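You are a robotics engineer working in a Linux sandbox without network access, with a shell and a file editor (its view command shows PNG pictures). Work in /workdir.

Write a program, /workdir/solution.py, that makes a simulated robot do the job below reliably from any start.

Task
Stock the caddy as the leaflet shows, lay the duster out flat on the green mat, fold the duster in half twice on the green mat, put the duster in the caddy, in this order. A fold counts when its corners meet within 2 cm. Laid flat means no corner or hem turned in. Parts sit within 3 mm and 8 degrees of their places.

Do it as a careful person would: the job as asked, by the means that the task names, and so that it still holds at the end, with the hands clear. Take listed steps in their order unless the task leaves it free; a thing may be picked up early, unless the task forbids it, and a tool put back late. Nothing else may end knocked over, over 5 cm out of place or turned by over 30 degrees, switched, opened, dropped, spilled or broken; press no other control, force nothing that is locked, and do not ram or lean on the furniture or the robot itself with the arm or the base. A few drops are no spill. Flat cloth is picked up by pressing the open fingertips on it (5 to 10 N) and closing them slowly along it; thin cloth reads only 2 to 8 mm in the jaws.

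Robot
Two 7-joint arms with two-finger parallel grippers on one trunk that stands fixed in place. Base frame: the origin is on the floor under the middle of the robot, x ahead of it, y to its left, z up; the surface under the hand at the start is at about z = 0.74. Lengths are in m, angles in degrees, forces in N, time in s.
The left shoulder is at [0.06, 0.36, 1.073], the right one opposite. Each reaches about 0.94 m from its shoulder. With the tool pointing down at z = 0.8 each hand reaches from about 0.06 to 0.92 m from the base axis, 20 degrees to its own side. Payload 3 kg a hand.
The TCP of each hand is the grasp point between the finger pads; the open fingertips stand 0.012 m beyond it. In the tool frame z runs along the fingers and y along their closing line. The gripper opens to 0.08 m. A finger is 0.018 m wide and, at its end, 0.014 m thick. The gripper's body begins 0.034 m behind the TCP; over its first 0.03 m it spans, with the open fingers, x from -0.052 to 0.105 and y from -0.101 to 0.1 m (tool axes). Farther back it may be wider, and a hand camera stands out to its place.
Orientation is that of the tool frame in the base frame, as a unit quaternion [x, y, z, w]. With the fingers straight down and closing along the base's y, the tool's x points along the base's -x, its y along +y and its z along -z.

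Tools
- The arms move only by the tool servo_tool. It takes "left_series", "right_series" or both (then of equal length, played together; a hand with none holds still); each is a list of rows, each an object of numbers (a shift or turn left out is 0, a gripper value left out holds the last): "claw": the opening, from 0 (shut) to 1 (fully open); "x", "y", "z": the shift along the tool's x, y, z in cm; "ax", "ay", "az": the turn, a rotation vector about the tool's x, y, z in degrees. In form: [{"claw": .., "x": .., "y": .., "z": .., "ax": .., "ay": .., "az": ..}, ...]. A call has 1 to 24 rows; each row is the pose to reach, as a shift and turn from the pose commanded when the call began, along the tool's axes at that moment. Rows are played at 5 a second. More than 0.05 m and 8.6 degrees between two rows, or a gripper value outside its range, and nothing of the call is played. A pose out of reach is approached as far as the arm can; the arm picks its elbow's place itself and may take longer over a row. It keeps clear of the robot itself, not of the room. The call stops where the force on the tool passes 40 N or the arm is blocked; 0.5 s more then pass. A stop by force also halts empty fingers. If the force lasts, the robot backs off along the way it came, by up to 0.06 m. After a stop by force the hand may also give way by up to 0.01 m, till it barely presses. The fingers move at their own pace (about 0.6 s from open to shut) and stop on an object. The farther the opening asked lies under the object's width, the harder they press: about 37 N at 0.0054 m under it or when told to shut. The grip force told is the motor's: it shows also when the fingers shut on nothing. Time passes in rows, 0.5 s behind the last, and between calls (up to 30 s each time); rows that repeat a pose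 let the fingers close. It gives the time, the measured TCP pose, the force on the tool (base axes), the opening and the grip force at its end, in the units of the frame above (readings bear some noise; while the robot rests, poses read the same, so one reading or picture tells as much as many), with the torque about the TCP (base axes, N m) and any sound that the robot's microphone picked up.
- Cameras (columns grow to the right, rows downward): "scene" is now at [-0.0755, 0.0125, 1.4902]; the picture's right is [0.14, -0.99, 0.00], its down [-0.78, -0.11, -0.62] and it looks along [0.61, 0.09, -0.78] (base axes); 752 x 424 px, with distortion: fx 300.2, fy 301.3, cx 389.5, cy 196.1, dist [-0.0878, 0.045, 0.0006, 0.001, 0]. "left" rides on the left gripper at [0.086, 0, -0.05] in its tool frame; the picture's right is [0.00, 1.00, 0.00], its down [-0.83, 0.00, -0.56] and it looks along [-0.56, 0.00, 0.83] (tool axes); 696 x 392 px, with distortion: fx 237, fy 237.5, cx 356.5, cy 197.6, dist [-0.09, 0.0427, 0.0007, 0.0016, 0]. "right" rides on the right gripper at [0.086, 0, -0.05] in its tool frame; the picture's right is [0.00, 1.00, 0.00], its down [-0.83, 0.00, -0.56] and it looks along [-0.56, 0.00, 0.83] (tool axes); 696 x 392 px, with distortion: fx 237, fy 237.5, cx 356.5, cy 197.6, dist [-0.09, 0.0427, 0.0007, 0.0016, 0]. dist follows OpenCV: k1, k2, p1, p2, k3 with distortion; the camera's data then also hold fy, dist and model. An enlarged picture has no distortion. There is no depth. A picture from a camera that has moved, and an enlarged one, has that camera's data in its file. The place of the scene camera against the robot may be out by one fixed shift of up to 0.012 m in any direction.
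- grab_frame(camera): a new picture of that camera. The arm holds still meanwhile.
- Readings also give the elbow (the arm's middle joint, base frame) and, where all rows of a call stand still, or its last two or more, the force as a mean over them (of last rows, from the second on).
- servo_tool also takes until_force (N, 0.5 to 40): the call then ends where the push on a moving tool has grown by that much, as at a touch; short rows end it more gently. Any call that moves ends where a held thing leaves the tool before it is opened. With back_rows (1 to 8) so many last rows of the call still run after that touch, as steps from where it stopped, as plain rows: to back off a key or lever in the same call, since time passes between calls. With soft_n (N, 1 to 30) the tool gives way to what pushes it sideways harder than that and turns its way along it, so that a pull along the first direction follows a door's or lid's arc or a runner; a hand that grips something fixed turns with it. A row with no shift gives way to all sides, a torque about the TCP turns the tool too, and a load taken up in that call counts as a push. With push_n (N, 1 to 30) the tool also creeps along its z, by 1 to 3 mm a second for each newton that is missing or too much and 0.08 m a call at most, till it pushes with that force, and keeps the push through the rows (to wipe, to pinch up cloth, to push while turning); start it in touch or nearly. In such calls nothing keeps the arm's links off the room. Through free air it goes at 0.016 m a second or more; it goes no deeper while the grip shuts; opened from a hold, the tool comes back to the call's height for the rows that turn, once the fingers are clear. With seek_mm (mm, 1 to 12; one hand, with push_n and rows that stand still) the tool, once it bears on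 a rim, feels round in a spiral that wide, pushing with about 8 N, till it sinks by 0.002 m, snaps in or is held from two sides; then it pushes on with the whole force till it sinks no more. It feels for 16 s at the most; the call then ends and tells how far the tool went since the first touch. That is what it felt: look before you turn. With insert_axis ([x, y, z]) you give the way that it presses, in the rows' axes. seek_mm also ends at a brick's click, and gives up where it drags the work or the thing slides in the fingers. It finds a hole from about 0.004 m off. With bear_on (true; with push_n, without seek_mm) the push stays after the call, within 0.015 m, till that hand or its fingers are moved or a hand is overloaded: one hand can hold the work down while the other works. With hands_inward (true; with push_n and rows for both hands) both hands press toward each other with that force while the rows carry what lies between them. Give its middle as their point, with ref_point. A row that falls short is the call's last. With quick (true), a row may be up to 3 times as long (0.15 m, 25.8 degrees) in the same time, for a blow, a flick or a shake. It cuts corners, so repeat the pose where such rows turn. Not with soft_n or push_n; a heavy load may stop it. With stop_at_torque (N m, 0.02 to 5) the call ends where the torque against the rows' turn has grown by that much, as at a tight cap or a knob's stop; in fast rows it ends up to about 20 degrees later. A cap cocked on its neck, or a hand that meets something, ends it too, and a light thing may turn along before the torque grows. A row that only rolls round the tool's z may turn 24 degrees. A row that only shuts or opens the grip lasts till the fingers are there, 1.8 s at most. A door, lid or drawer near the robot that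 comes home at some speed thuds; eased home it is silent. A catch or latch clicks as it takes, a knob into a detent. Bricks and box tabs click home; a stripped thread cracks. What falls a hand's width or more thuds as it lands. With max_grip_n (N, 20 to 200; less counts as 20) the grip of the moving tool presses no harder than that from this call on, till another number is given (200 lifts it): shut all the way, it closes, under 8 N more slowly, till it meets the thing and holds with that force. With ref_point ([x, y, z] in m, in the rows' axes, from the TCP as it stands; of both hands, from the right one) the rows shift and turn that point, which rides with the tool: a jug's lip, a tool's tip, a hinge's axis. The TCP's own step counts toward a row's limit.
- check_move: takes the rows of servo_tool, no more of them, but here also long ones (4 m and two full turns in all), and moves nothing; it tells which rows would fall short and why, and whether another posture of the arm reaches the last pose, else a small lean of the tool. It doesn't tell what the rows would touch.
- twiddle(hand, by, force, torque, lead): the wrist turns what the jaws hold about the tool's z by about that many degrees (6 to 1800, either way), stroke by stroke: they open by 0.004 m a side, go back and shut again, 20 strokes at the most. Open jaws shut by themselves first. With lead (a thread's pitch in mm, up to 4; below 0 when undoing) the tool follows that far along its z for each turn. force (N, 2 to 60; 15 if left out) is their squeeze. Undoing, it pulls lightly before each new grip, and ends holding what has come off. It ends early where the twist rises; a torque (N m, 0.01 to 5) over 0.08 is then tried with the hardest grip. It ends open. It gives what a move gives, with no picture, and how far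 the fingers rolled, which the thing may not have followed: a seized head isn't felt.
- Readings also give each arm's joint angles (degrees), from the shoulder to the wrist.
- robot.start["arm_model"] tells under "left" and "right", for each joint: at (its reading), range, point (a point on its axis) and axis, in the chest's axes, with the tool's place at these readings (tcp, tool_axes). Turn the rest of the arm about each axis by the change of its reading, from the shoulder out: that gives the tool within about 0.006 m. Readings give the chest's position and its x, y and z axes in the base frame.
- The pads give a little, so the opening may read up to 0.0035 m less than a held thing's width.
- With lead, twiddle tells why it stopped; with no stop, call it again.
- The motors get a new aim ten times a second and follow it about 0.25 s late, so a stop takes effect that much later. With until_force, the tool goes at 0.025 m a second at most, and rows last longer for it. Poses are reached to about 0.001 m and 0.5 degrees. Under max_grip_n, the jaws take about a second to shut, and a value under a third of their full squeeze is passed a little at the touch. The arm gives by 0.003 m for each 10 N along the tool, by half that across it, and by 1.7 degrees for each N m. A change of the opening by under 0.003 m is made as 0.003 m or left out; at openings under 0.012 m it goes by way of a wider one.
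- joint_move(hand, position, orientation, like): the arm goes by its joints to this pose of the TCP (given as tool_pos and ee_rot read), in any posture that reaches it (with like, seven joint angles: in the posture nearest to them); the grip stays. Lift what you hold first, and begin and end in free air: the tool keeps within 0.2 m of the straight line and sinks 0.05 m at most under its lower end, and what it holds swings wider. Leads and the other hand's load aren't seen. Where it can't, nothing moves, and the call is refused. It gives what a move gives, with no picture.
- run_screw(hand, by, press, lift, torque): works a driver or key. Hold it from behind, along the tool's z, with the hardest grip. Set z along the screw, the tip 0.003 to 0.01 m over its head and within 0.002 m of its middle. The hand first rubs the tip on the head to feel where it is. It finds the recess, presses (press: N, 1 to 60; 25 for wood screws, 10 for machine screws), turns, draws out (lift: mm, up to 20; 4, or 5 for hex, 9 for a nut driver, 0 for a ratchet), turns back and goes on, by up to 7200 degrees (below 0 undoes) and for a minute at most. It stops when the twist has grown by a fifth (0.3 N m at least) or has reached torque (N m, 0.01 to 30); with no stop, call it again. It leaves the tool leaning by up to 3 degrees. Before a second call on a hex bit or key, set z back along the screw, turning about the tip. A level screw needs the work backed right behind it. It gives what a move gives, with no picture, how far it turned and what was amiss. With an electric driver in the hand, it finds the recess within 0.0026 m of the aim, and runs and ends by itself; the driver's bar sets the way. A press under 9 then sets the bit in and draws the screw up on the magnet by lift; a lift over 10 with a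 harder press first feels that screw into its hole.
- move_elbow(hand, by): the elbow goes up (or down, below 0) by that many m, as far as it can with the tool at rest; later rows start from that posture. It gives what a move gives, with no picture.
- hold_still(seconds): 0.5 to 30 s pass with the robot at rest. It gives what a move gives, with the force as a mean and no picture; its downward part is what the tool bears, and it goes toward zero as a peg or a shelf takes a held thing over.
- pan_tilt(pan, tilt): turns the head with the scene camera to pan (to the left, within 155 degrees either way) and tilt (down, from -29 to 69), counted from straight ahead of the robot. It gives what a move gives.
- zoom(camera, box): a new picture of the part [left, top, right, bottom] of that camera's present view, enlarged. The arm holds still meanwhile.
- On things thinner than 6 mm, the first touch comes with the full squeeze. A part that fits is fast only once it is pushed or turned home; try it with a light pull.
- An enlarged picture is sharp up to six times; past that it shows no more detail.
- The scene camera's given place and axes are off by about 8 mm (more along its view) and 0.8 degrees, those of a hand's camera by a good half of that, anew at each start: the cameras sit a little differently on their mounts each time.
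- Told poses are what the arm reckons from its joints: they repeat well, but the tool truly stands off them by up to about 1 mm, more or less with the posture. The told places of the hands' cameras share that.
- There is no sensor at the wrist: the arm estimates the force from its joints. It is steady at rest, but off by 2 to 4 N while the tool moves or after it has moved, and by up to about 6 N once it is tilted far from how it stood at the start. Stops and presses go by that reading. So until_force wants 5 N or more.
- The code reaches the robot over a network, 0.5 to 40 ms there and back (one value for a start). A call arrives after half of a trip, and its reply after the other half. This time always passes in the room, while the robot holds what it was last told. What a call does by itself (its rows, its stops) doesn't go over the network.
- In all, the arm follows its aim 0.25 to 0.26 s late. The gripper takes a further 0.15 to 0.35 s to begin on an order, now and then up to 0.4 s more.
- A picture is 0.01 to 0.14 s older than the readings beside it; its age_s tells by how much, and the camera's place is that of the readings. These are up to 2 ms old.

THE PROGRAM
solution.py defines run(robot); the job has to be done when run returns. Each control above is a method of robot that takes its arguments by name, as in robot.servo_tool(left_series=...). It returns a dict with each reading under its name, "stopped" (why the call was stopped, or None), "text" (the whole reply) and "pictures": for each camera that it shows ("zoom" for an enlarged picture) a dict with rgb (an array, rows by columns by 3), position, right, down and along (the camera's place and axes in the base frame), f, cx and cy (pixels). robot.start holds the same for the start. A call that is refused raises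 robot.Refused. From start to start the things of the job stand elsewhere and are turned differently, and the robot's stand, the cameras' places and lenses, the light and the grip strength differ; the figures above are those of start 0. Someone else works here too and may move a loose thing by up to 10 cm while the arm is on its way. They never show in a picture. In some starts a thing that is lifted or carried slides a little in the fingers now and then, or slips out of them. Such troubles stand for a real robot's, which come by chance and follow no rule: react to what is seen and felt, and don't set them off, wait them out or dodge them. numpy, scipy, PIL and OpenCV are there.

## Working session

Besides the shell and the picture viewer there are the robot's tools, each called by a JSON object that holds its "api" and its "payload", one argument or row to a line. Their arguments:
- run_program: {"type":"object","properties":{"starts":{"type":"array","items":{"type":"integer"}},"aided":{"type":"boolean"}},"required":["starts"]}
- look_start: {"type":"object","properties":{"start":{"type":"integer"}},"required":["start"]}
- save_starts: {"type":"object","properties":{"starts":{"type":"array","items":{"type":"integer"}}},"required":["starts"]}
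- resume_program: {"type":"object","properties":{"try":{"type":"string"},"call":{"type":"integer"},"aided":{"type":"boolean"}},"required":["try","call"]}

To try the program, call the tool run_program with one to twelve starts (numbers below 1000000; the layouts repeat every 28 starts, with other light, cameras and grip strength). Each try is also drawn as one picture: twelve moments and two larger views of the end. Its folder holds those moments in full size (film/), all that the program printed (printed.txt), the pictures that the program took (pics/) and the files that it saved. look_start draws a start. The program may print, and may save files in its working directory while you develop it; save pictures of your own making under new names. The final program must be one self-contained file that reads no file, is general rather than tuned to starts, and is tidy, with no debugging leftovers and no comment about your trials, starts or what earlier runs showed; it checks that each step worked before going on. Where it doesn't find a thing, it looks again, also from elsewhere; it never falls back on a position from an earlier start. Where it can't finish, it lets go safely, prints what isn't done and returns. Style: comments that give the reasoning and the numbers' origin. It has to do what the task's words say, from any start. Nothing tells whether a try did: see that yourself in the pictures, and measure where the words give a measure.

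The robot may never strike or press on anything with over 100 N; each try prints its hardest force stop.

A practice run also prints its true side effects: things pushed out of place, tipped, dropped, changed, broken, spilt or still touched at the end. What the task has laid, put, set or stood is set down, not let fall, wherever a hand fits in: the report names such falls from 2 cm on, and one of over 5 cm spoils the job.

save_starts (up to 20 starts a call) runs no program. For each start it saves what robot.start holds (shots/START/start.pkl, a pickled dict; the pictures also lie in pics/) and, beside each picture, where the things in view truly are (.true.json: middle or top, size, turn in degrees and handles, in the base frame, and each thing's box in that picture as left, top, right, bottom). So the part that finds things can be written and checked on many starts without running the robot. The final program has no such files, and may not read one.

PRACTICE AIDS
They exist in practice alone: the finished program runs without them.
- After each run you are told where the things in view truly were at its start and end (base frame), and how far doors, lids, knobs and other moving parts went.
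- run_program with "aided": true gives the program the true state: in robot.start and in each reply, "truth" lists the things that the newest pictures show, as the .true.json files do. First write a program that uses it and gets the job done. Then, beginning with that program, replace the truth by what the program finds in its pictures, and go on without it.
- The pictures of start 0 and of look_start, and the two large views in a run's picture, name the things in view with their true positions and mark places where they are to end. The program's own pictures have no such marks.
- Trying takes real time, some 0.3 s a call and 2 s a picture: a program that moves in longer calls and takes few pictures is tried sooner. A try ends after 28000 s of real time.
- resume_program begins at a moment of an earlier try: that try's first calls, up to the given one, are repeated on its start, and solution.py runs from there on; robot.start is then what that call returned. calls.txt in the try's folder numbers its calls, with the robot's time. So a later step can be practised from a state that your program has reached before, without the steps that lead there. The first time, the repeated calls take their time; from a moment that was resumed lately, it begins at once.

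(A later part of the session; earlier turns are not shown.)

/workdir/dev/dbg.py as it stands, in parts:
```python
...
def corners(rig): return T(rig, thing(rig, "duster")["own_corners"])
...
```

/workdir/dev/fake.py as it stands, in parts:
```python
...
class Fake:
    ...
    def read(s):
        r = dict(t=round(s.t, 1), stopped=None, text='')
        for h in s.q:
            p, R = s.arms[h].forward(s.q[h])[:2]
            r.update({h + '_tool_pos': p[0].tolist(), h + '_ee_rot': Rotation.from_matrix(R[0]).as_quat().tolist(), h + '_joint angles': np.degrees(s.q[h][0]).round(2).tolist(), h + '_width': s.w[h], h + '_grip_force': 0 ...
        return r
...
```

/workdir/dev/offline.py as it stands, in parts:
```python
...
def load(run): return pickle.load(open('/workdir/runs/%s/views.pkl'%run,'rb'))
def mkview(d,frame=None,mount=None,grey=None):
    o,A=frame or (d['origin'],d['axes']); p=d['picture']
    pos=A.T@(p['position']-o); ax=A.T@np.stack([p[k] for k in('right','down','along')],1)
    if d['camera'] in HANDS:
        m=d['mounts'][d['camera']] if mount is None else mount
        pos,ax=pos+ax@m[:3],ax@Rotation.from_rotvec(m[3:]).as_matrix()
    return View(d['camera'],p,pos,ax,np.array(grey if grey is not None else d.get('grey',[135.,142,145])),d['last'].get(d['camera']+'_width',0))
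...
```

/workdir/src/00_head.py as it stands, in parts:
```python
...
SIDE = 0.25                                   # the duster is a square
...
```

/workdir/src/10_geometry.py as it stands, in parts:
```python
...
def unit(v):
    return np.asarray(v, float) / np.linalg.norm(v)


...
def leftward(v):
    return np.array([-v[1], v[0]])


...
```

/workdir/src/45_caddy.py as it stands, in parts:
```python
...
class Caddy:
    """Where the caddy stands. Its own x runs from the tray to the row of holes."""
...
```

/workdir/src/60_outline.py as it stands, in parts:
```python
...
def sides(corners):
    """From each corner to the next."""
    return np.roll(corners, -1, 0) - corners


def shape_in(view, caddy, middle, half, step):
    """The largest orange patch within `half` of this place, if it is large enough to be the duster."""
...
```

```bash
cd /workdir; cat > dev/cd.py <<'E'
exec(open('/workdir/dev/offline.py').read())
for run in sys.argv[1:]:
    last=None
    for d in load(run):
        for t in d['truth'] or []:
            if 'caddy' in t['name']:
                c=(np.array(t.get('middle') or t.get('center') or t.get('centre'))-d['origin'])@d['axes']; k=(c*1000).round()[:2]
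                tt=[t[x] for x in t if 'turn' in x or 'yaw' in x]
                if last is None or np.abs(k-last).max()>2: print(run,d['last']['t'],k,tt)
                last=k
E
python3 dev/cd.py 086_start73 086_start96 086_start91 086_start88; tail -32 runs/086_start73/log.txt | grep -v "tips\|truth" | cut -c1-250; sed -n 1,144p src/45_caddy.py | grep -n "def \|TRAY\|solids" ; grep -n "def set_caddy" -A22 src/55_stock.py;  grep -n "def follow_caddy" -A14 src/55_stock.py
```

```text
        pinch left True w 1.9 z 16.4 F [-2. -2.  2.] open 31
1463.4 call 679 take True [('right', [-93.0, -26.0], 'slide', 1.9), ('left', [107.0, 108.0], 'slide', 1.9)]
   call 681 servo_tool | stopped in row 15 (left hand): the force on the tool changed by as much as was asked; the commanded pose now lies on the row's line, as far along as t [('left', [9.0, 244.0, 310.0], [-4.0, -6.0, 0.0]), ('right', [-242.0, 99.0
        let go span 0.291 [('right', 1.9, [-123.0, -109.0, 21.0]), ('left', 1.9, [128.0, 38.0, 19.0])]
1493.2 call 691 LOOK area 0.437 mid [ -3. -25.] sides [257. 107. 265. 162.] short [41. 16. 32.  4.] real 2286
        peel
1518.5 call 702 LOOK area 0.397 mid [  7. -32.] sides [233.  87. 290. 130.] short [37.  1. 22. 26.] real 2305
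        plan 2 span 0.195->0.323 SQUARE cost 0.5 (168, [0.0, 0.009], 1.4) cpu 1.2
        pinch right True w 1.5 z 15.5 F [-1.  0.  1.] open 31
        pinch left True w 1.9 z 16.5 F [-2. -1.  5.] open 28
1553.1 call 716 take True [('right', [-16.0, -104.0], 'slide', 1.5), ('left', [118.0, 37.0], 'slide', 1.9)]
   call 719 servo_tool | stopped in row 11 (left hand): the force on the tool changed by as much as was asked; the commanded pose now lies on the row's line, as far along as t [('left', [195.0, 87.0, 310.0], [-3.0, -4.0, -0.0]), ('right', [147.0, -14
        let go span 0.220 [('right', 1.5, [-110.0, -80.0, 48.0]), ('left', 1.9, [-65.0, 136.0, 48.0])]
1584.2 call 730 LOOK area 0.659 mid [-30.  26.] sides [232. 244. 114. 239.] short [ 3. 15. 22.  3.] real 2384
        plan 2 span 0.186->0.323 SQUARE cost 11.0 (168, [0.0, 0.009], 1.4) cpu 2.5
        plan 2 span 0.188->0.323 SQUARE cost 5.1 (168, [0.0, 0.009], 1.4) cpu 2.6
        pinch right True w 1.5 z 16.6 F [-2.  1.  0.] open 31
        pinch left True w 1.9 z 16.5 F [-2.  0.  4.] open 31
1640.8 call 749 take True [('right', [-129.0, -74.0], 'slide', 1.5), ('left', [58.0, -54.0], 'slide', 1.9)]
   call 752 servo_tool | stopped in row 7 (left hand): the force on the tool changed by as much as was asked; the commanded pose now lies on the row's line, as far along as th [('left', [193.0, 77.0, 310.0], [-0.0, -1.0, 0.0]), ('right', [150.0, -132
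        let go span 0.216 [('right', 1.5, [-110.0, -78.0, 48.0]), ('left', 1.9, [-66.0, 134.0, 50.0])]
1674.3 call 764 LOOK area 0.930 mid [ 2. 16.] sides [239. 255. 257. 221.] short [ 7. 22.  7. 11.] real 2480
        smooth
1739.4 call 794 LOOK area 0.919 mid [-29. -56.] sides [252. 252. 248. 216.] short [ 0. 26.  6.  9.] real 2527
real 2531
7:    TRAY_MIDDLE, TRAY_HALF = np.array([-0.025, 0.0]), np.array([0.097, 0.099])
9:    def __init__(self, middle, turn):
12:    def place(self, local, z):
17:    def hole(self, part):
20:    def solids(self):
27:    def local(self, points):
30:    def in_tray(self, points, margin=0.0):
31:        return (np.abs(self.local(points) - self.TRAY_MIDDLE) < self.TRAY_HALF - margin).all(-1)
33:    def walls(self, points, margin=0.0):
37:    def floor(self, points):
43:    def pattern(cls, local):
45:        wood = (np.abs(local) < CADDY_HALF).all(-1) & ~(np.abs(local - cls.TRAY_MIDDLE) < cls.TRAY_HALF).all(-1)
51:def woodness(rgb):
56:def caddy_in(views):
77:def refine_caddy(caddy, view, empty, hidden=None):
110:def locate_caddy(rig, hand, views, empty):
124:def leaflet_in(views):
128:    def whiteness(points):
68:    def set_caddy(self, caddy):
69-        self.caddy = caddy
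70-        self.rig.solids.update(caddy.solids())
71-        for part in self.seated:
72-            self.note(Placed(part, at(caddy.hole(part), FELT), spin(caddy.turn), RIM - FELT))
73-
74-    def look_over(self, middle, half):
75-        """Wide and enlarged views of a field from three sides, since parts hide each other."""
76-        wide, enlarged = [], []
77-        corners = [at(middle + half * [x, y], z) for x in (-1, 1) for y in (-1, 1) for z in (0, 0.09)]
78-        for side in (-90, 180, 90):
79-            wide.append(look_from(self.rig, [self.hand], at(middle, 0.02), 0.42, side + np.arange(-30, 31, 15), (0, 10), FULL_OPENING))
80-            enlarged.append(self.rig.zoom(wide[-1], corners))
81-        return wide, enlarged
82-
83-    def best_place(self, part, views, middle, half):
84-        """Upright if it is plainly seen so; else upright or fallen, whichever fits better."""
85-        placed = find_part(part, views, self.caddy, middle, half, self.others(part))
86-        if placed.score < 0.6:
87-            fallen = find_part(part, views, self.caddy, middle, half, self.others(part), fallen=True)
88-            placed = fallen if fallen.score > 1.15 * placed.score else placed
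89-        return placed if placed.score > self.SURE else None
90-
106:    def follow_caddy(self):
107-        """Look whether the caddy, with no empty hole left to measure it by, has been moved."""
108-        view = look_from(self.rig, [self.hand], at(self.caddy.middle, 0), 0.42, opening=FULL_OPENING)
109-        caddy = caddy_in([view])
110-        if caddy and (length(caddy.middle - self.caddy.middle) > 0.008 or abs(caddy.turn - self.caddy.turn) > 4):
111-            self.set_caddy(caddy)
112-
113-    def search(self, part):
114-        """Look for a part that the survey has missed: again, and then wherever it may have rolled."""
115-        found, half = [], np.array([0.2, 0.18])
116-        for middle in np.array([[0, 0.02], [-0.08, 0.4], [0.16, 0.38], [0.28, 0.05], [0, 0.62]]):
117-            found += filter(None, [self.best_place(part, self.look_over(middle, half - 0.03)[1], middle, half)])
118-            if found and found[-1].score > self.PLAIN:
119-                break
120-        if not found:Traceback (most recent call last):
  File "/workdir/dev/cd.py", line 7, in <module>
    c=(np.array(t.get('middle') or t.get('center') or t.get('centre'))-d['origin'])@d['axes']; k=(c*1000).round()[:2]
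       ~~~~~~~~~~~~~~~~~~~~~~~~~~~~~~~~~~~~~~~~~~~~~~~~~~~~~~~~~~~~~~~^~~~~~~~~~~~
TypeError: unsupported operand type(s) for -: 'NoneType' and 'float'
```

```bash
cd /workdir; cat > dev/cd.py <<'E'
exec(open('/workdir/dev/offline.py').read())
for run in sys.argv[1:]:
    last=None
    for d in load(run):
        for t in d['truth'] or []:
            if 'caddy' in t['name']:
                c=t.get('middle') or t.get('center') or t.get('centre') or t.get('top') or t.get('top_centre')
                if c is None: print(t); sys.exit()
                k=(np.array(c)*1000).round()[:2]
                tt=[t[x] for x in t if 'turn' in x or 'yaw' in x]
                if last is None or np.abs(k-last).max()>1: print(run,t['name'],d['last']['t'],k,tt)
                last=k
E
python3 dev/cd.py 086_start73 086_start96 086_start91 086_start88 | head -30; cat src/45_caddy.py | sed -n 1,125p
```

```text
086_start73 caddy 10.8 [422. 323.] [90.0]
086_start73 caddy 10.8 [447. 323.] [-90.0]
086_start73 caddy 13.0 [422. 323.] [90.0]
086_start73 caddy 15.9 [447. 323.] [-90.0]
086_start73 caddy 18.9 [422. 323.] [90.0]
086_start73 caddy 21.4 [447. 323.] [-90.0]
086_start73 caddy 21.4 [422. 323.] [90.0]
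086_start73 caddy 21.4 [447. 323.] [-90.0]
086_start73 caddy 21.4 [422. 323.] [90.0]
086_start73 caddy 21.4 [447. 323.] [-90.0]
086_start73 caddy 21.4 [422. 323.] [90.0]
086_start73 caddy 21.4 [447. 323.] [-90.0]
086_start73 caddy 21.4 [422. 323.] [90.0]
086_start73 caddy 21.4 [447. 323.] [-90.0]
086_start73 caddy 21.4 [422. 323.] [90.0]
086_start73 caddy 21.4 [447. 323.] [-90.0]
086_start73 caddy 21.4 [422. 323.] [90.0]
086_start73 caddy 21.4 [447. 323.] [-90.0]
086_start73 caddy 21.4 [422. 323.] [90.0]
086_start73 caddy 21.4 [447. 323.] [-90.0]
086_start73 caddy 21.4 [422. 323.] [90.0]
086_start73 caddy 21.4 [447. 323.] [-90.0]
086_start73 caddy 21.4 [422. 323.] [90.0]
086_start73 caddy 21.4 [447. 323.] [-90.0]
086_start73 caddy 21.4 [422. 323.] [90.0]
086_start73 caddy 21.4 [447. 323.] [-90.0]
086_start73 caddy 21.4 [422. 323.] [90.0]
086_start73 caddy 21.4 [447. 323.] [-90.0]
086_start73 caddy 21.4 [422. 323.] [90.0]
086_start73 caddy 21.4 [447. 323.] [-90.0]

# ------------------------------------------------------------------------ caddy and leaflet

class Caddy:
    """Where the caddy stands. Its own x runs from the tray to the row of holes."""

    TRAY_MIDDLE, TRAY_HALF = np.array([-0.025, 0.0]), np.array([0.097, 0.099])

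    def __init__(self, middle, turn):
        self.middle, self.turn = np.array(middle, float), turn

    def place(self, local, z):
        local = np.asarray(local)
        xy = self.middle + local @ spin(self.turn)[:2, :2].T
        return np.concatenate([xy, np.full(local.shape[:-1] + (1,), z)], -1)

    def hole(self, part):
        return self.place([HOLE_ROW, part.hole], RIM)

    def solids(self):
        """The rack with the holes, and the tray's three other walls."""
        pieces = {"rack": ([HOLE_ROW, 0], [0.028, CADDY_HALF[1]]), "near wall": ([0.003 - CADDY_HALF[0], 0], [0.003, CADDY_HALF[1]]),
                  "left wall": ([0, CADDY_HALF[1] - 0.003], [CADDY_HALF[0], 0.003]),
                  "right wall": ([0, 0.003 - CADDY_HALF[1]], [CADDY_HALF[0], 0.003])}
        return {name: Solid(self.place(middle, RIM / 2), at(half, RIM / 2), spin(self.turn)) for name, (middle, half) in pieces.items()}

    def local(self, points):
        return (np.asarray(points)[..., :2] - self.middle) @ spin(self.turn)[:2, :2]

    def in_tray(self, points, margin=0.0):
        return (np.abs(self.local(points) - self.TRAY_MIDDLE) < self.TRAY_HALF - margin).all(-1)

    def walls(self, points, margin=0.0):
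        """Which of the places are on the wood round the tray."""
        return (np.abs(self.local(points)) < CADDY_HALF + margin).all(-1) & ~self.in_tray(points, margin)

    def floor(self, points):
        """The height at which a thing would rest at each of these places."""
        on_mat = (np.abs(np.asarray(points)[..., :2]) < MAT_HALF).all(-1)
        return np.select([self.in_tray(points), self.walls(points), on_mat], [FELT, RIM, MAT_TOP], 0.0)

    @classmethod
    def pattern(cls, local):
        """1 where the top of the caddy is wood, 0 in the tray, in the holes and around it."""
        wood = (np.abs(local) < CADDY_HALF).all(-1) & ~(np.abs(local - cls.TRAY_MIDDLE) < cls.TRAY_HALF).all(-1)
        for part in PARTS:
            wood &= np.linalg.norm(local - [HOLE_ROW, part.hole], axis=-1) > girth(part) + PLAY
        return wood.astype(np.float32)


def woodness(rgb):
    """High on the caddy's lit top; low in its holes, on felt, table and mat."""
    return np.clip(rgb[..., 0] - np.maximum(rgb[..., 2], 0.8 * rgb[..., 1]), 0, 45)


def caddy_in(views):
    """The caddy's rough place, by matching the pattern of its top; None if it isn't in view."""
    step = 0.003
    grid = level_grid([0.03, 0.25], [0.33, 0.42], RIM, step)
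    total, count = np.zeros((2,) + grid.shape[:2], np.float32)
    for view in views:
        rgb, seen = view.colours(grid)
        total += np.minimum(woodness(rgb) / 20, 1) * seen
        count += seen
    image = total / np.maximum(count, 1)
    local = level_grid([0, 0], 0.15, 0, step)[..., :2]
    best = 0.45, None
    for turn in np.arange(-40, 41, 2.0):
        pattern = Caddy.pattern(local @ spin(turn)[:2, :2])
        match = cv2.matchTemplate(image, pattern, cv2.TM_CCOEFF) / (pattern.var() * pattern.size)
        i, j = np.unravel_index(np.argmax(match), match.shape)
        if match[i, j] > best[0]:
            best = match[i, j], Caddy(grid[i + len(local) // 2, j + len(local) // 2, :2], turn)
    return best[1]


def refine_caddy(caddy, view, empty, hidden=None):
    """The caddy's exact place from the rims of its empty holes and the edges of the rack round
    them; None if these aren't where `caddy` has them. `hidden` tells which points are covered."""
    local, outward = [], []
    for part in empty:
        half = girth(part) + PLAY
        for angle in np.arange(0, 360, 15.0):
            out, edge = way(angle), way(angle) * half
            if part.square:
                out = way(90 * round(angle / 90))
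                edge = out * half + leftward(out) * wrap(angle, 90) / 60 * half
            local.append([HOLE_ROW, part.hole] + edge)
            outward.append(-out)
    for s in np.linspace(-1, 1, 15):
        local += [[CADDY_HALF[0], 0.095 * s], [0.072, 0.085 * s], [0.1 + 0.02 * s, -CADDY_HALF[1]]]
        outward += [[1, 0], [-1, 0], [0, -1]]
    local, outward = np.array(local), np.array(outward, float)
    for reach in (0.005, 0.003, 0.002):
        points, normals = caddy.place(local, RIM), np.c_[outward, np.zeros(len(local))] @ spin(caddy.turn).T
        offsets = edge_offsets(view, points, normals, reach, woodness, 10, run=0.0008)
        free = view.pixels(points)[1] & (True if hidden is None else ~hidden(points))
        found = np.isfinite(offsets) & free
        if found.sum() < max(20, 0.3 * free.sum()):
            return None
        arms = points[found, :2] - caddy.middle
        # The unknowns: shift, turn, and by how much blur makes the wood look wider all round.
        slopes = np.c_[normals[found, :2], np.radians(arms[:, 0] * normals[found, 1] - arms[:, 1] * normals[found, 0]), np.ones(len(arms))]
        fit = least_squares(lambda x: np.r_[soften((slopes @ x - offsets[found]) / (reach / 6)), x / [0.005, 0.005, 1, 0.0005]],
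                            np.zeros(4), x_scale=[0.001, 0.001, 0.3, 0.001])
        caddy = Caddy(caddy.middle + fit.x[:2], caddy.turn + fit.x[2])
    return caddy if np.median(np.abs(slopes @ fit.x - offsets[found])) < 0.0006 else None


def locate_caddy(rig, hand, views, empty):
    """Find the caddy in these views (or new ones), and measure it from close above its holes."""
    for target, distance in (([0.02, 0.33, 0], 0.38), ([0.02, 0.2, 0], 0.42), ([0.05, 0.36, 0], 0.42)):
        caddy = caddy_in(views) if views else None
        if caddy:
            view = look_from(rig, [hand], caddy.place([HOLE_ROW, 0], RIM), 0.24)
            rack = caddy.place(level_grid([HOLE_ROW, 0], [0.06, 0.12], 0, 0.06)[..., :2], RIM)
            caddy = refine_caddy(caddy, rig.zoom(view, rack), empty)
        if caddy:
            return caddy
        views = [look_from(rig, [hand], target, distance)]
    raise Unfinished("the caddy can't be found")


def leaflet_in(views):
    """The leaflet's board as a solid, from the line where its white foot meets the table.Traceback (most recent call last):
  File "/workdir/dev/cd.py", line 11, in <module>
    if last is None or np.abs(k-last).max()>1: print(run,t['name'],d['last']['t'],k,tt)
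                                               ~~~~~^^^^^^^^^^^^^^^^^^^^^^^^^^^^^^^^^^^
BrokenPipeError: [Errno 32] Broken pipe
```

```bash
cd /workdir; cat > dev/cd.py <<'E'
exec(open('/workdir/dev/offline.py').read())
for run in sys.argv[1:]:
    last=None
    for d in load(run):
        for t in [t for t in d['truth'] or [] if t['name']=='caddy' and (t.get('middle') or t.get('center') or t.get('centre'))][:1]:
            c=t.get('middle') or t.get('center') or t.get('centre')
            k=(np.array(c)*1000).round()[:2]
            tt=[t[x] for x in t if 'turn' in x or 'yaw' in x]
            if last is None or np.abs(k-last).max()>1: print(run,t['name'],d['last']['t'],k,tt)
            last=k
E
python3 dev/cd.py 086_start73 086_start96 086_start91 086_start88 086_start92 086_start79| head -30
```

```text
086_start73 caddy 10.8 [447. 323.] [-90.0]
086_start73 caddy 1738.0 [467. 347.] [-100.0]
086_start96 caddy 13.6 [447. 323.] [-90.0]
086_start96 caddy 190.8 [449. 325.] [-89.0]
086_start96 caddy 207.0 [449. 330.] [-89.0]
086_start91 caddy 11.1 [497. 323.] [-90.0]
086_start91 caddy 210.4 [495. 320.] [-90.0]
086_start88 caddy 8.1 [ 686. -158.] [-135.0]
086_start92 caddy 10.6 [447. 323.] [-90.0]
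086_start79 caddy 11.4 [447. 523.] [-90.0]
```

```bash
cd /workdir; sed -n 762,796p runs/086_start73/calls.txt | cut -c1-200; ls runs/086_start73/pics | tail -8; cat runs/086_start73/printed.txt | tail -5
```

```text
762 1674.3 s servo_tool
763 1674.4 s grab_frame
764 1674.4 s zoom
765 1676.7 s servo_tool
766 1678.2 s servo_tool
767 1680.7 s servo_tool
768 1682.4 s servo_tool
769 1687.4 s servo_tool
770 1689.0 s servo_tool
771 1691.5 s servo_tool
772 1693.2 s servo_tool
773 1696.3 s servo_tool
774 1697.8 s servo_tool
775 1701.1 s servo_tool
776 1702.8 s servo_tool
777 1707.2 s servo_tool
778 1708.7 s servo_tool
779 1712.0 s servo_tool
780 1713.8 s servo_tool
781 1715.6 s servo_tool
782 1717.1 s servo_tool
783 1720.0 s servo_tool
784 1721.7 s servo_tool
785 1726.9 s servo_tool
786 1728.4 s servo_tool
787 1731.0 s servo_tool
788 1732.9 s servo_tool
789 1735.3 s servo_tool
790 1738.0 s joint_move
791 1738.0 s grab_frame
792 1739.4 s servo_tool
793 1739.4 s grab_frame
794 1739.5 s zoom
795 1745.7 s servo_tool
796 1746.7 s servo_tool
826_zoom.json
826_zoom.png
854_left.json
854_left.png
856_left.json
856_left.png
857_zoom.json
857_zoom.png
Not done: the duster isn't folded and put away, because time cap.
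```

```bash
cd /workdir; python3 - <<'E'
import cv2,glob,numpy as np
f=sorted(glob.glob('runs/086_start73/t*.jpg'))[-2:]+sorted(glob.glob('runs/086_start73/film/*'))[-2:]
print(f)
ims=[cv2.imread(x) for x in f]; ims=[cv2.resize(i,(int(i.shape[1]*400/i.shape[0]),400)) for i in ims]
cv2.imwrite('view/m.png',np.hstack(ims))
E
```

```text
['runs/086_start73/t29.jpg', 'runs/086_start73/t30.jpg', 'runs/086_start73/film/10_1462s.png', 'runs/086_start73/film/11_1749s.png']
```

View /workdir/view/m.png

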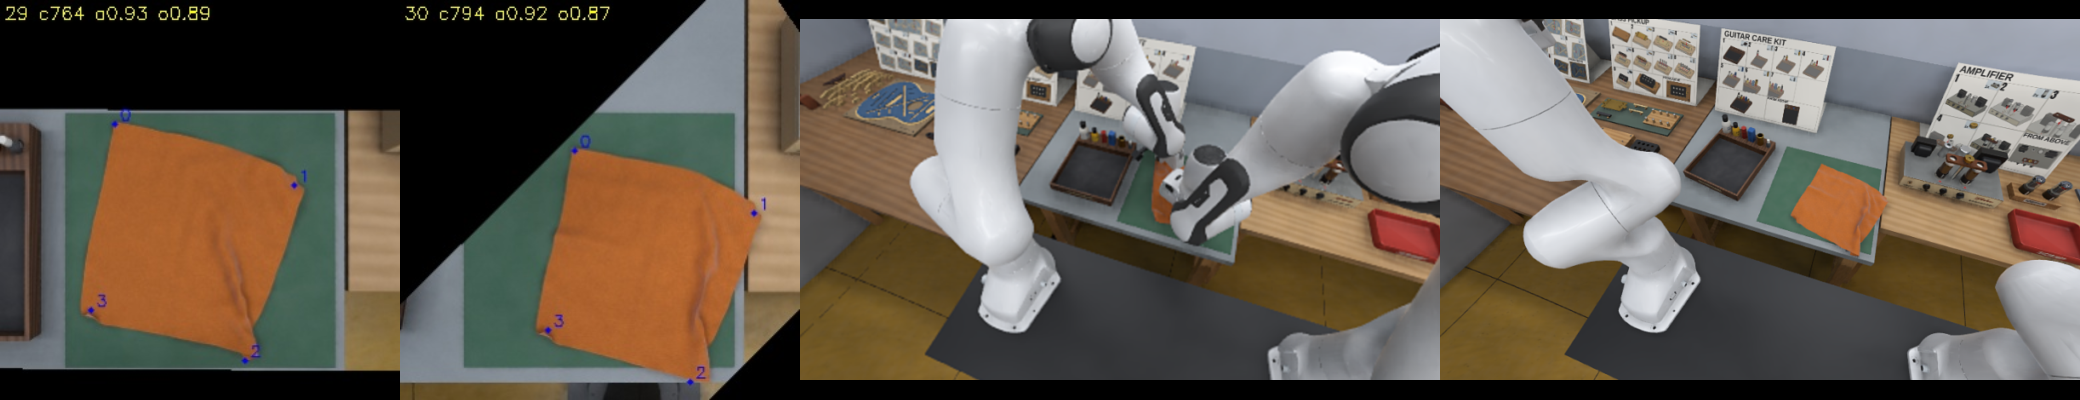

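```bash
cd /workdir; cat dev/offline.py; cat dev/t52.py | head -60; cat > dev/t70.py <<'E'
exec(open('/workdir/dev/offline.py').read())
V=[d for d in load('086_start73') if 'held' in d]; d=V[-2]; v=mkview(d)
s=shape_in(v,Caddy([0.01,0.306],0),[0,0.016],[0.2,0.2],0.001)
print(s.corners.round(3),s.lengths.round(3))
shape=s
for k in np.flatnonzero(shape.lengths < SIDE - 0.003):
    along, missing = unit(shape.sides[k]), SIDE + 0.005 - shape.lengths[k]
    for corner, outward in ((shape.corners[k], -along), (shape.corners[k - 3], along)):
        edge = corner + 0.05 * leftward(along)
        print((edge - (missing + 0.02) * outward).round(3), (edge + (missing + 0.01) * outward).round(3))
E
python3 dev/t70.py; sed -n 1,150p src/30_arm.py | grep -n "def hand_points" -A22
```

```text
import sys,pickle,os; sys.path[:0]=['/workdir','/workdir/dev']
os.chdir('/tmp'); import solution as S; os.chdir('/workdir')
import numpy as np, cv2
from solution import *
def truth_frame(n):
    import json,glob
    for f in glob.glob('/workdir/shots/%d/pics/*.true.json'%(n%28)):
        for t in json.load(open(f))['things']:
            if t['name']=='green mat': return np.array(t['top'])-[0,0,0.002], spin(t['yaw']-90)
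def load(run): return pickle.load(open('/workdir/runs/%s/views.pkl'%run,'rb'))
def mkview(d,frame=None,mount=None,grey=None):
    o,A=frame or (d['origin'],d['axes']); p=d['picture']
    pos=A.T@(p['position']-o); ax=A.T@np.stack([p[k] for k in('right','down','along')],1)
    if d['camera'] in HANDS:
        m=d['mounts'][d['camera']] if mount is None else mount
        pos,ax=pos+ax@m[:3],ax@Rotation.from_rotvec(m[3:]).as_matrix()
    return View(d['camera'],p,pos,ax,np.array(grey if grey is not None else d.get('grey',[135.,142,145])),d['last'].get(d['camera']+'_width',0))
def bgr(v): return np.ascontiguousarray(np.clip(v.rgb if hasattr(v,'rgb') else v,0,255).astype(np.uint8)[:,:,::-1])
def dots(im,v,P,col=(0,0,255),r=1,k=1):
    for u in v.pixels(np.reshape(P,(-1,3)))[0]:
        if abs(u).max()<5000: cv2.circle(im,(int((u[0]+.5)*k*16-8),int((u[1]+.5)*k*16-8)),r*16,col,-1,cv2.LINE_AA,4)
def sheet(ims,cols,path='/workdir/view/m.png'):
    h=max(i.shape[0] for i in ims); w=max(i.shape[1] for i in ims); rows=-(-len(ims)//cols); out=np.zeros((h*rows,w*cols,3),np.uint8)
    for k,i in enumerate(ims): out[k//cols*h:k//cols*h+i.shape[0],k%cols*w:k%cols*w+i.shape[1]]=i
    cv2.imwrite(path,out)
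def label(im,t): cv2.putText(im,str(t),(3,14),0,0.45,(0,0,0),3); cv2.putText(im,str(t),(3,14),0,0.45,(0,255,255),1); return im
src=open('/workdir/dev/t20.py').read().split("for n in map")[0]; exec(src)
os.chdir('/tmp')
for n in map(int,sys.argv[1:]):
    F,rig,s=setup2(n); d=Duster(rig,s); rig.n=0; d.has_cloth=lambda h: True; s.follow_caddy=lambda: None
    K=np.array([[-1,-1],[1,-1],[1,1],[-1,1]])
    if hasattr(S,'LAST'): S.LAST.update(im=np.zeros((300,300,3),np.uint8),K=np.random.rand(4,3))
    S.thing=lambda *a: dict(own_corners=np.random.rand(4,3),lies_open=1,top_z=1)
    def look(e):
        c=d.creases
        d.shape=poly(K*.1275) if not c else poly(K*[.064,.1275]@np.array([c[0],leftward(c[0])])) if len(c)==1 else poly(K*.064@np.array(c)+([-.03,.31] if e[1]>.2 else 0))
        if not c: d.shape.shortfalls[1]=0.008
        return d.shape
    d.look=look; d.corner_gap=lambda: 0.01; d.run(); print(n,'done',F.t,F.short[:3])
    # fallen parts
    s.seated=PARTS[:3]; [s.forget(p) for p in PARTS]; s.set_caddy(s.caddy); s.holds=lambda p:True
    for part,foot,dirn in ((PARTS[4],[0.0,0.3,0.018],20),(PARTS[4],[0.069,0.3,0.018],90),(PARTS[3],[0.06,0.25,0.0165],180),(PARTS[5],[-0.02,0.25,0.0135],0),(PARTS[5],[0.1,0.43,0.0075],170)):
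        pl=Placed(part,foot,lying(dirn)); s.note(pl); rig.opening=lambda h:0.01; r=s.stand_up(pl); q=s.places.get(part.name); print(r,q and (q.foot.round(3),q.upright()),F.t,F.short[:3]); s.forget(part)
[[-0.14  -0.059]
 [ 0.085 -0.141]
 [ 0.154  0.105]
 [-0.098  0.158]] [0.24  0.255 0.257 0.221]
[-0.09  -0.024] [-0.147 -0.004]
[ 0.068 -0.082] [ 0.126 -0.102]
[-0.059  0.096] [-0.04   0.191]
[-0.081 -0.016] [-0.1   -0.112]
4:def hand_points(opening):
5-    """Points on the outside of the gripper in the tool frame, close enough to meet a thin tube.
6-
7-    The body is 0.064 thick; only its plug and the camera stand out to the told limits."""
8-    body = itertools.product(np.linspace(-0.032, 0.032, 6), np.linspace(-0.101, 0.101, 17), [-0.034])
9-    shoulders = itertools.product([-0.032, 0.032], np.linspace(-0.101, 0.101, 5), [-0.1])
10-    plug = itertools.product([-0.052], [-0.03, 0.0, 0.03], [-0.045, -0.1])
11-    camera = itertools.product([0.05, 0.065, 0.08, 0.093, 0.105], [-0.024, -0.008, 0.008, 0.024], [-0.034])
12-    profile = [(0, TIP), (0.007, TIP), (0.014, TIP), (0.014, -0.004), (0.021, -0.015), (0.028, -0.025)]
13-    fingers = [(x, s * (opening / 2 + y), z) for x in (-0.009, 0, 0.009) for s in (-1, 1) for y, z in profile]
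14-    return np.array([*body, *shoulders, *plug, *camera, (0.112, 0, -0.07), *fingers])
15-
16-
17-class Arm:
18-    """Kinematics of one arm from robot.start["arm_model"], for many postures at once."""
19-
20-    # Balls that fill the hand and the wrist: x, y, z in the tool frame, and the radius.
21-    HAND_BALLS = np.array([[0, 0, -0.012, 0.026], [0.086, 0, -0.055, 0.028], [-0.035, 0, -0.075, 0.02]]
22-                          + [[0, y, -0.066, 0.036] for y in (-0.07, -0.035, 0, 0.035, 0.07)]
23-                          + [[0, 0, -0.13, 0.05], [0, 0, -0.185, 0.055], [0, 0, -0.24, 0.055]])
24-    RADII = np.r_[HAND_BALLS[:, 3], 0.075, 0.07, 0.065, 0.065, 0.08, 0.07, 0.07, 0.08]
25-    # The robot gives the wrist and the forearm's end this much more room, and may stall an arm for it.
26-    BERTHS = np.r_[[0] * len(HAND_BALLS), 0.042, 0.025, [0] * 6]
```

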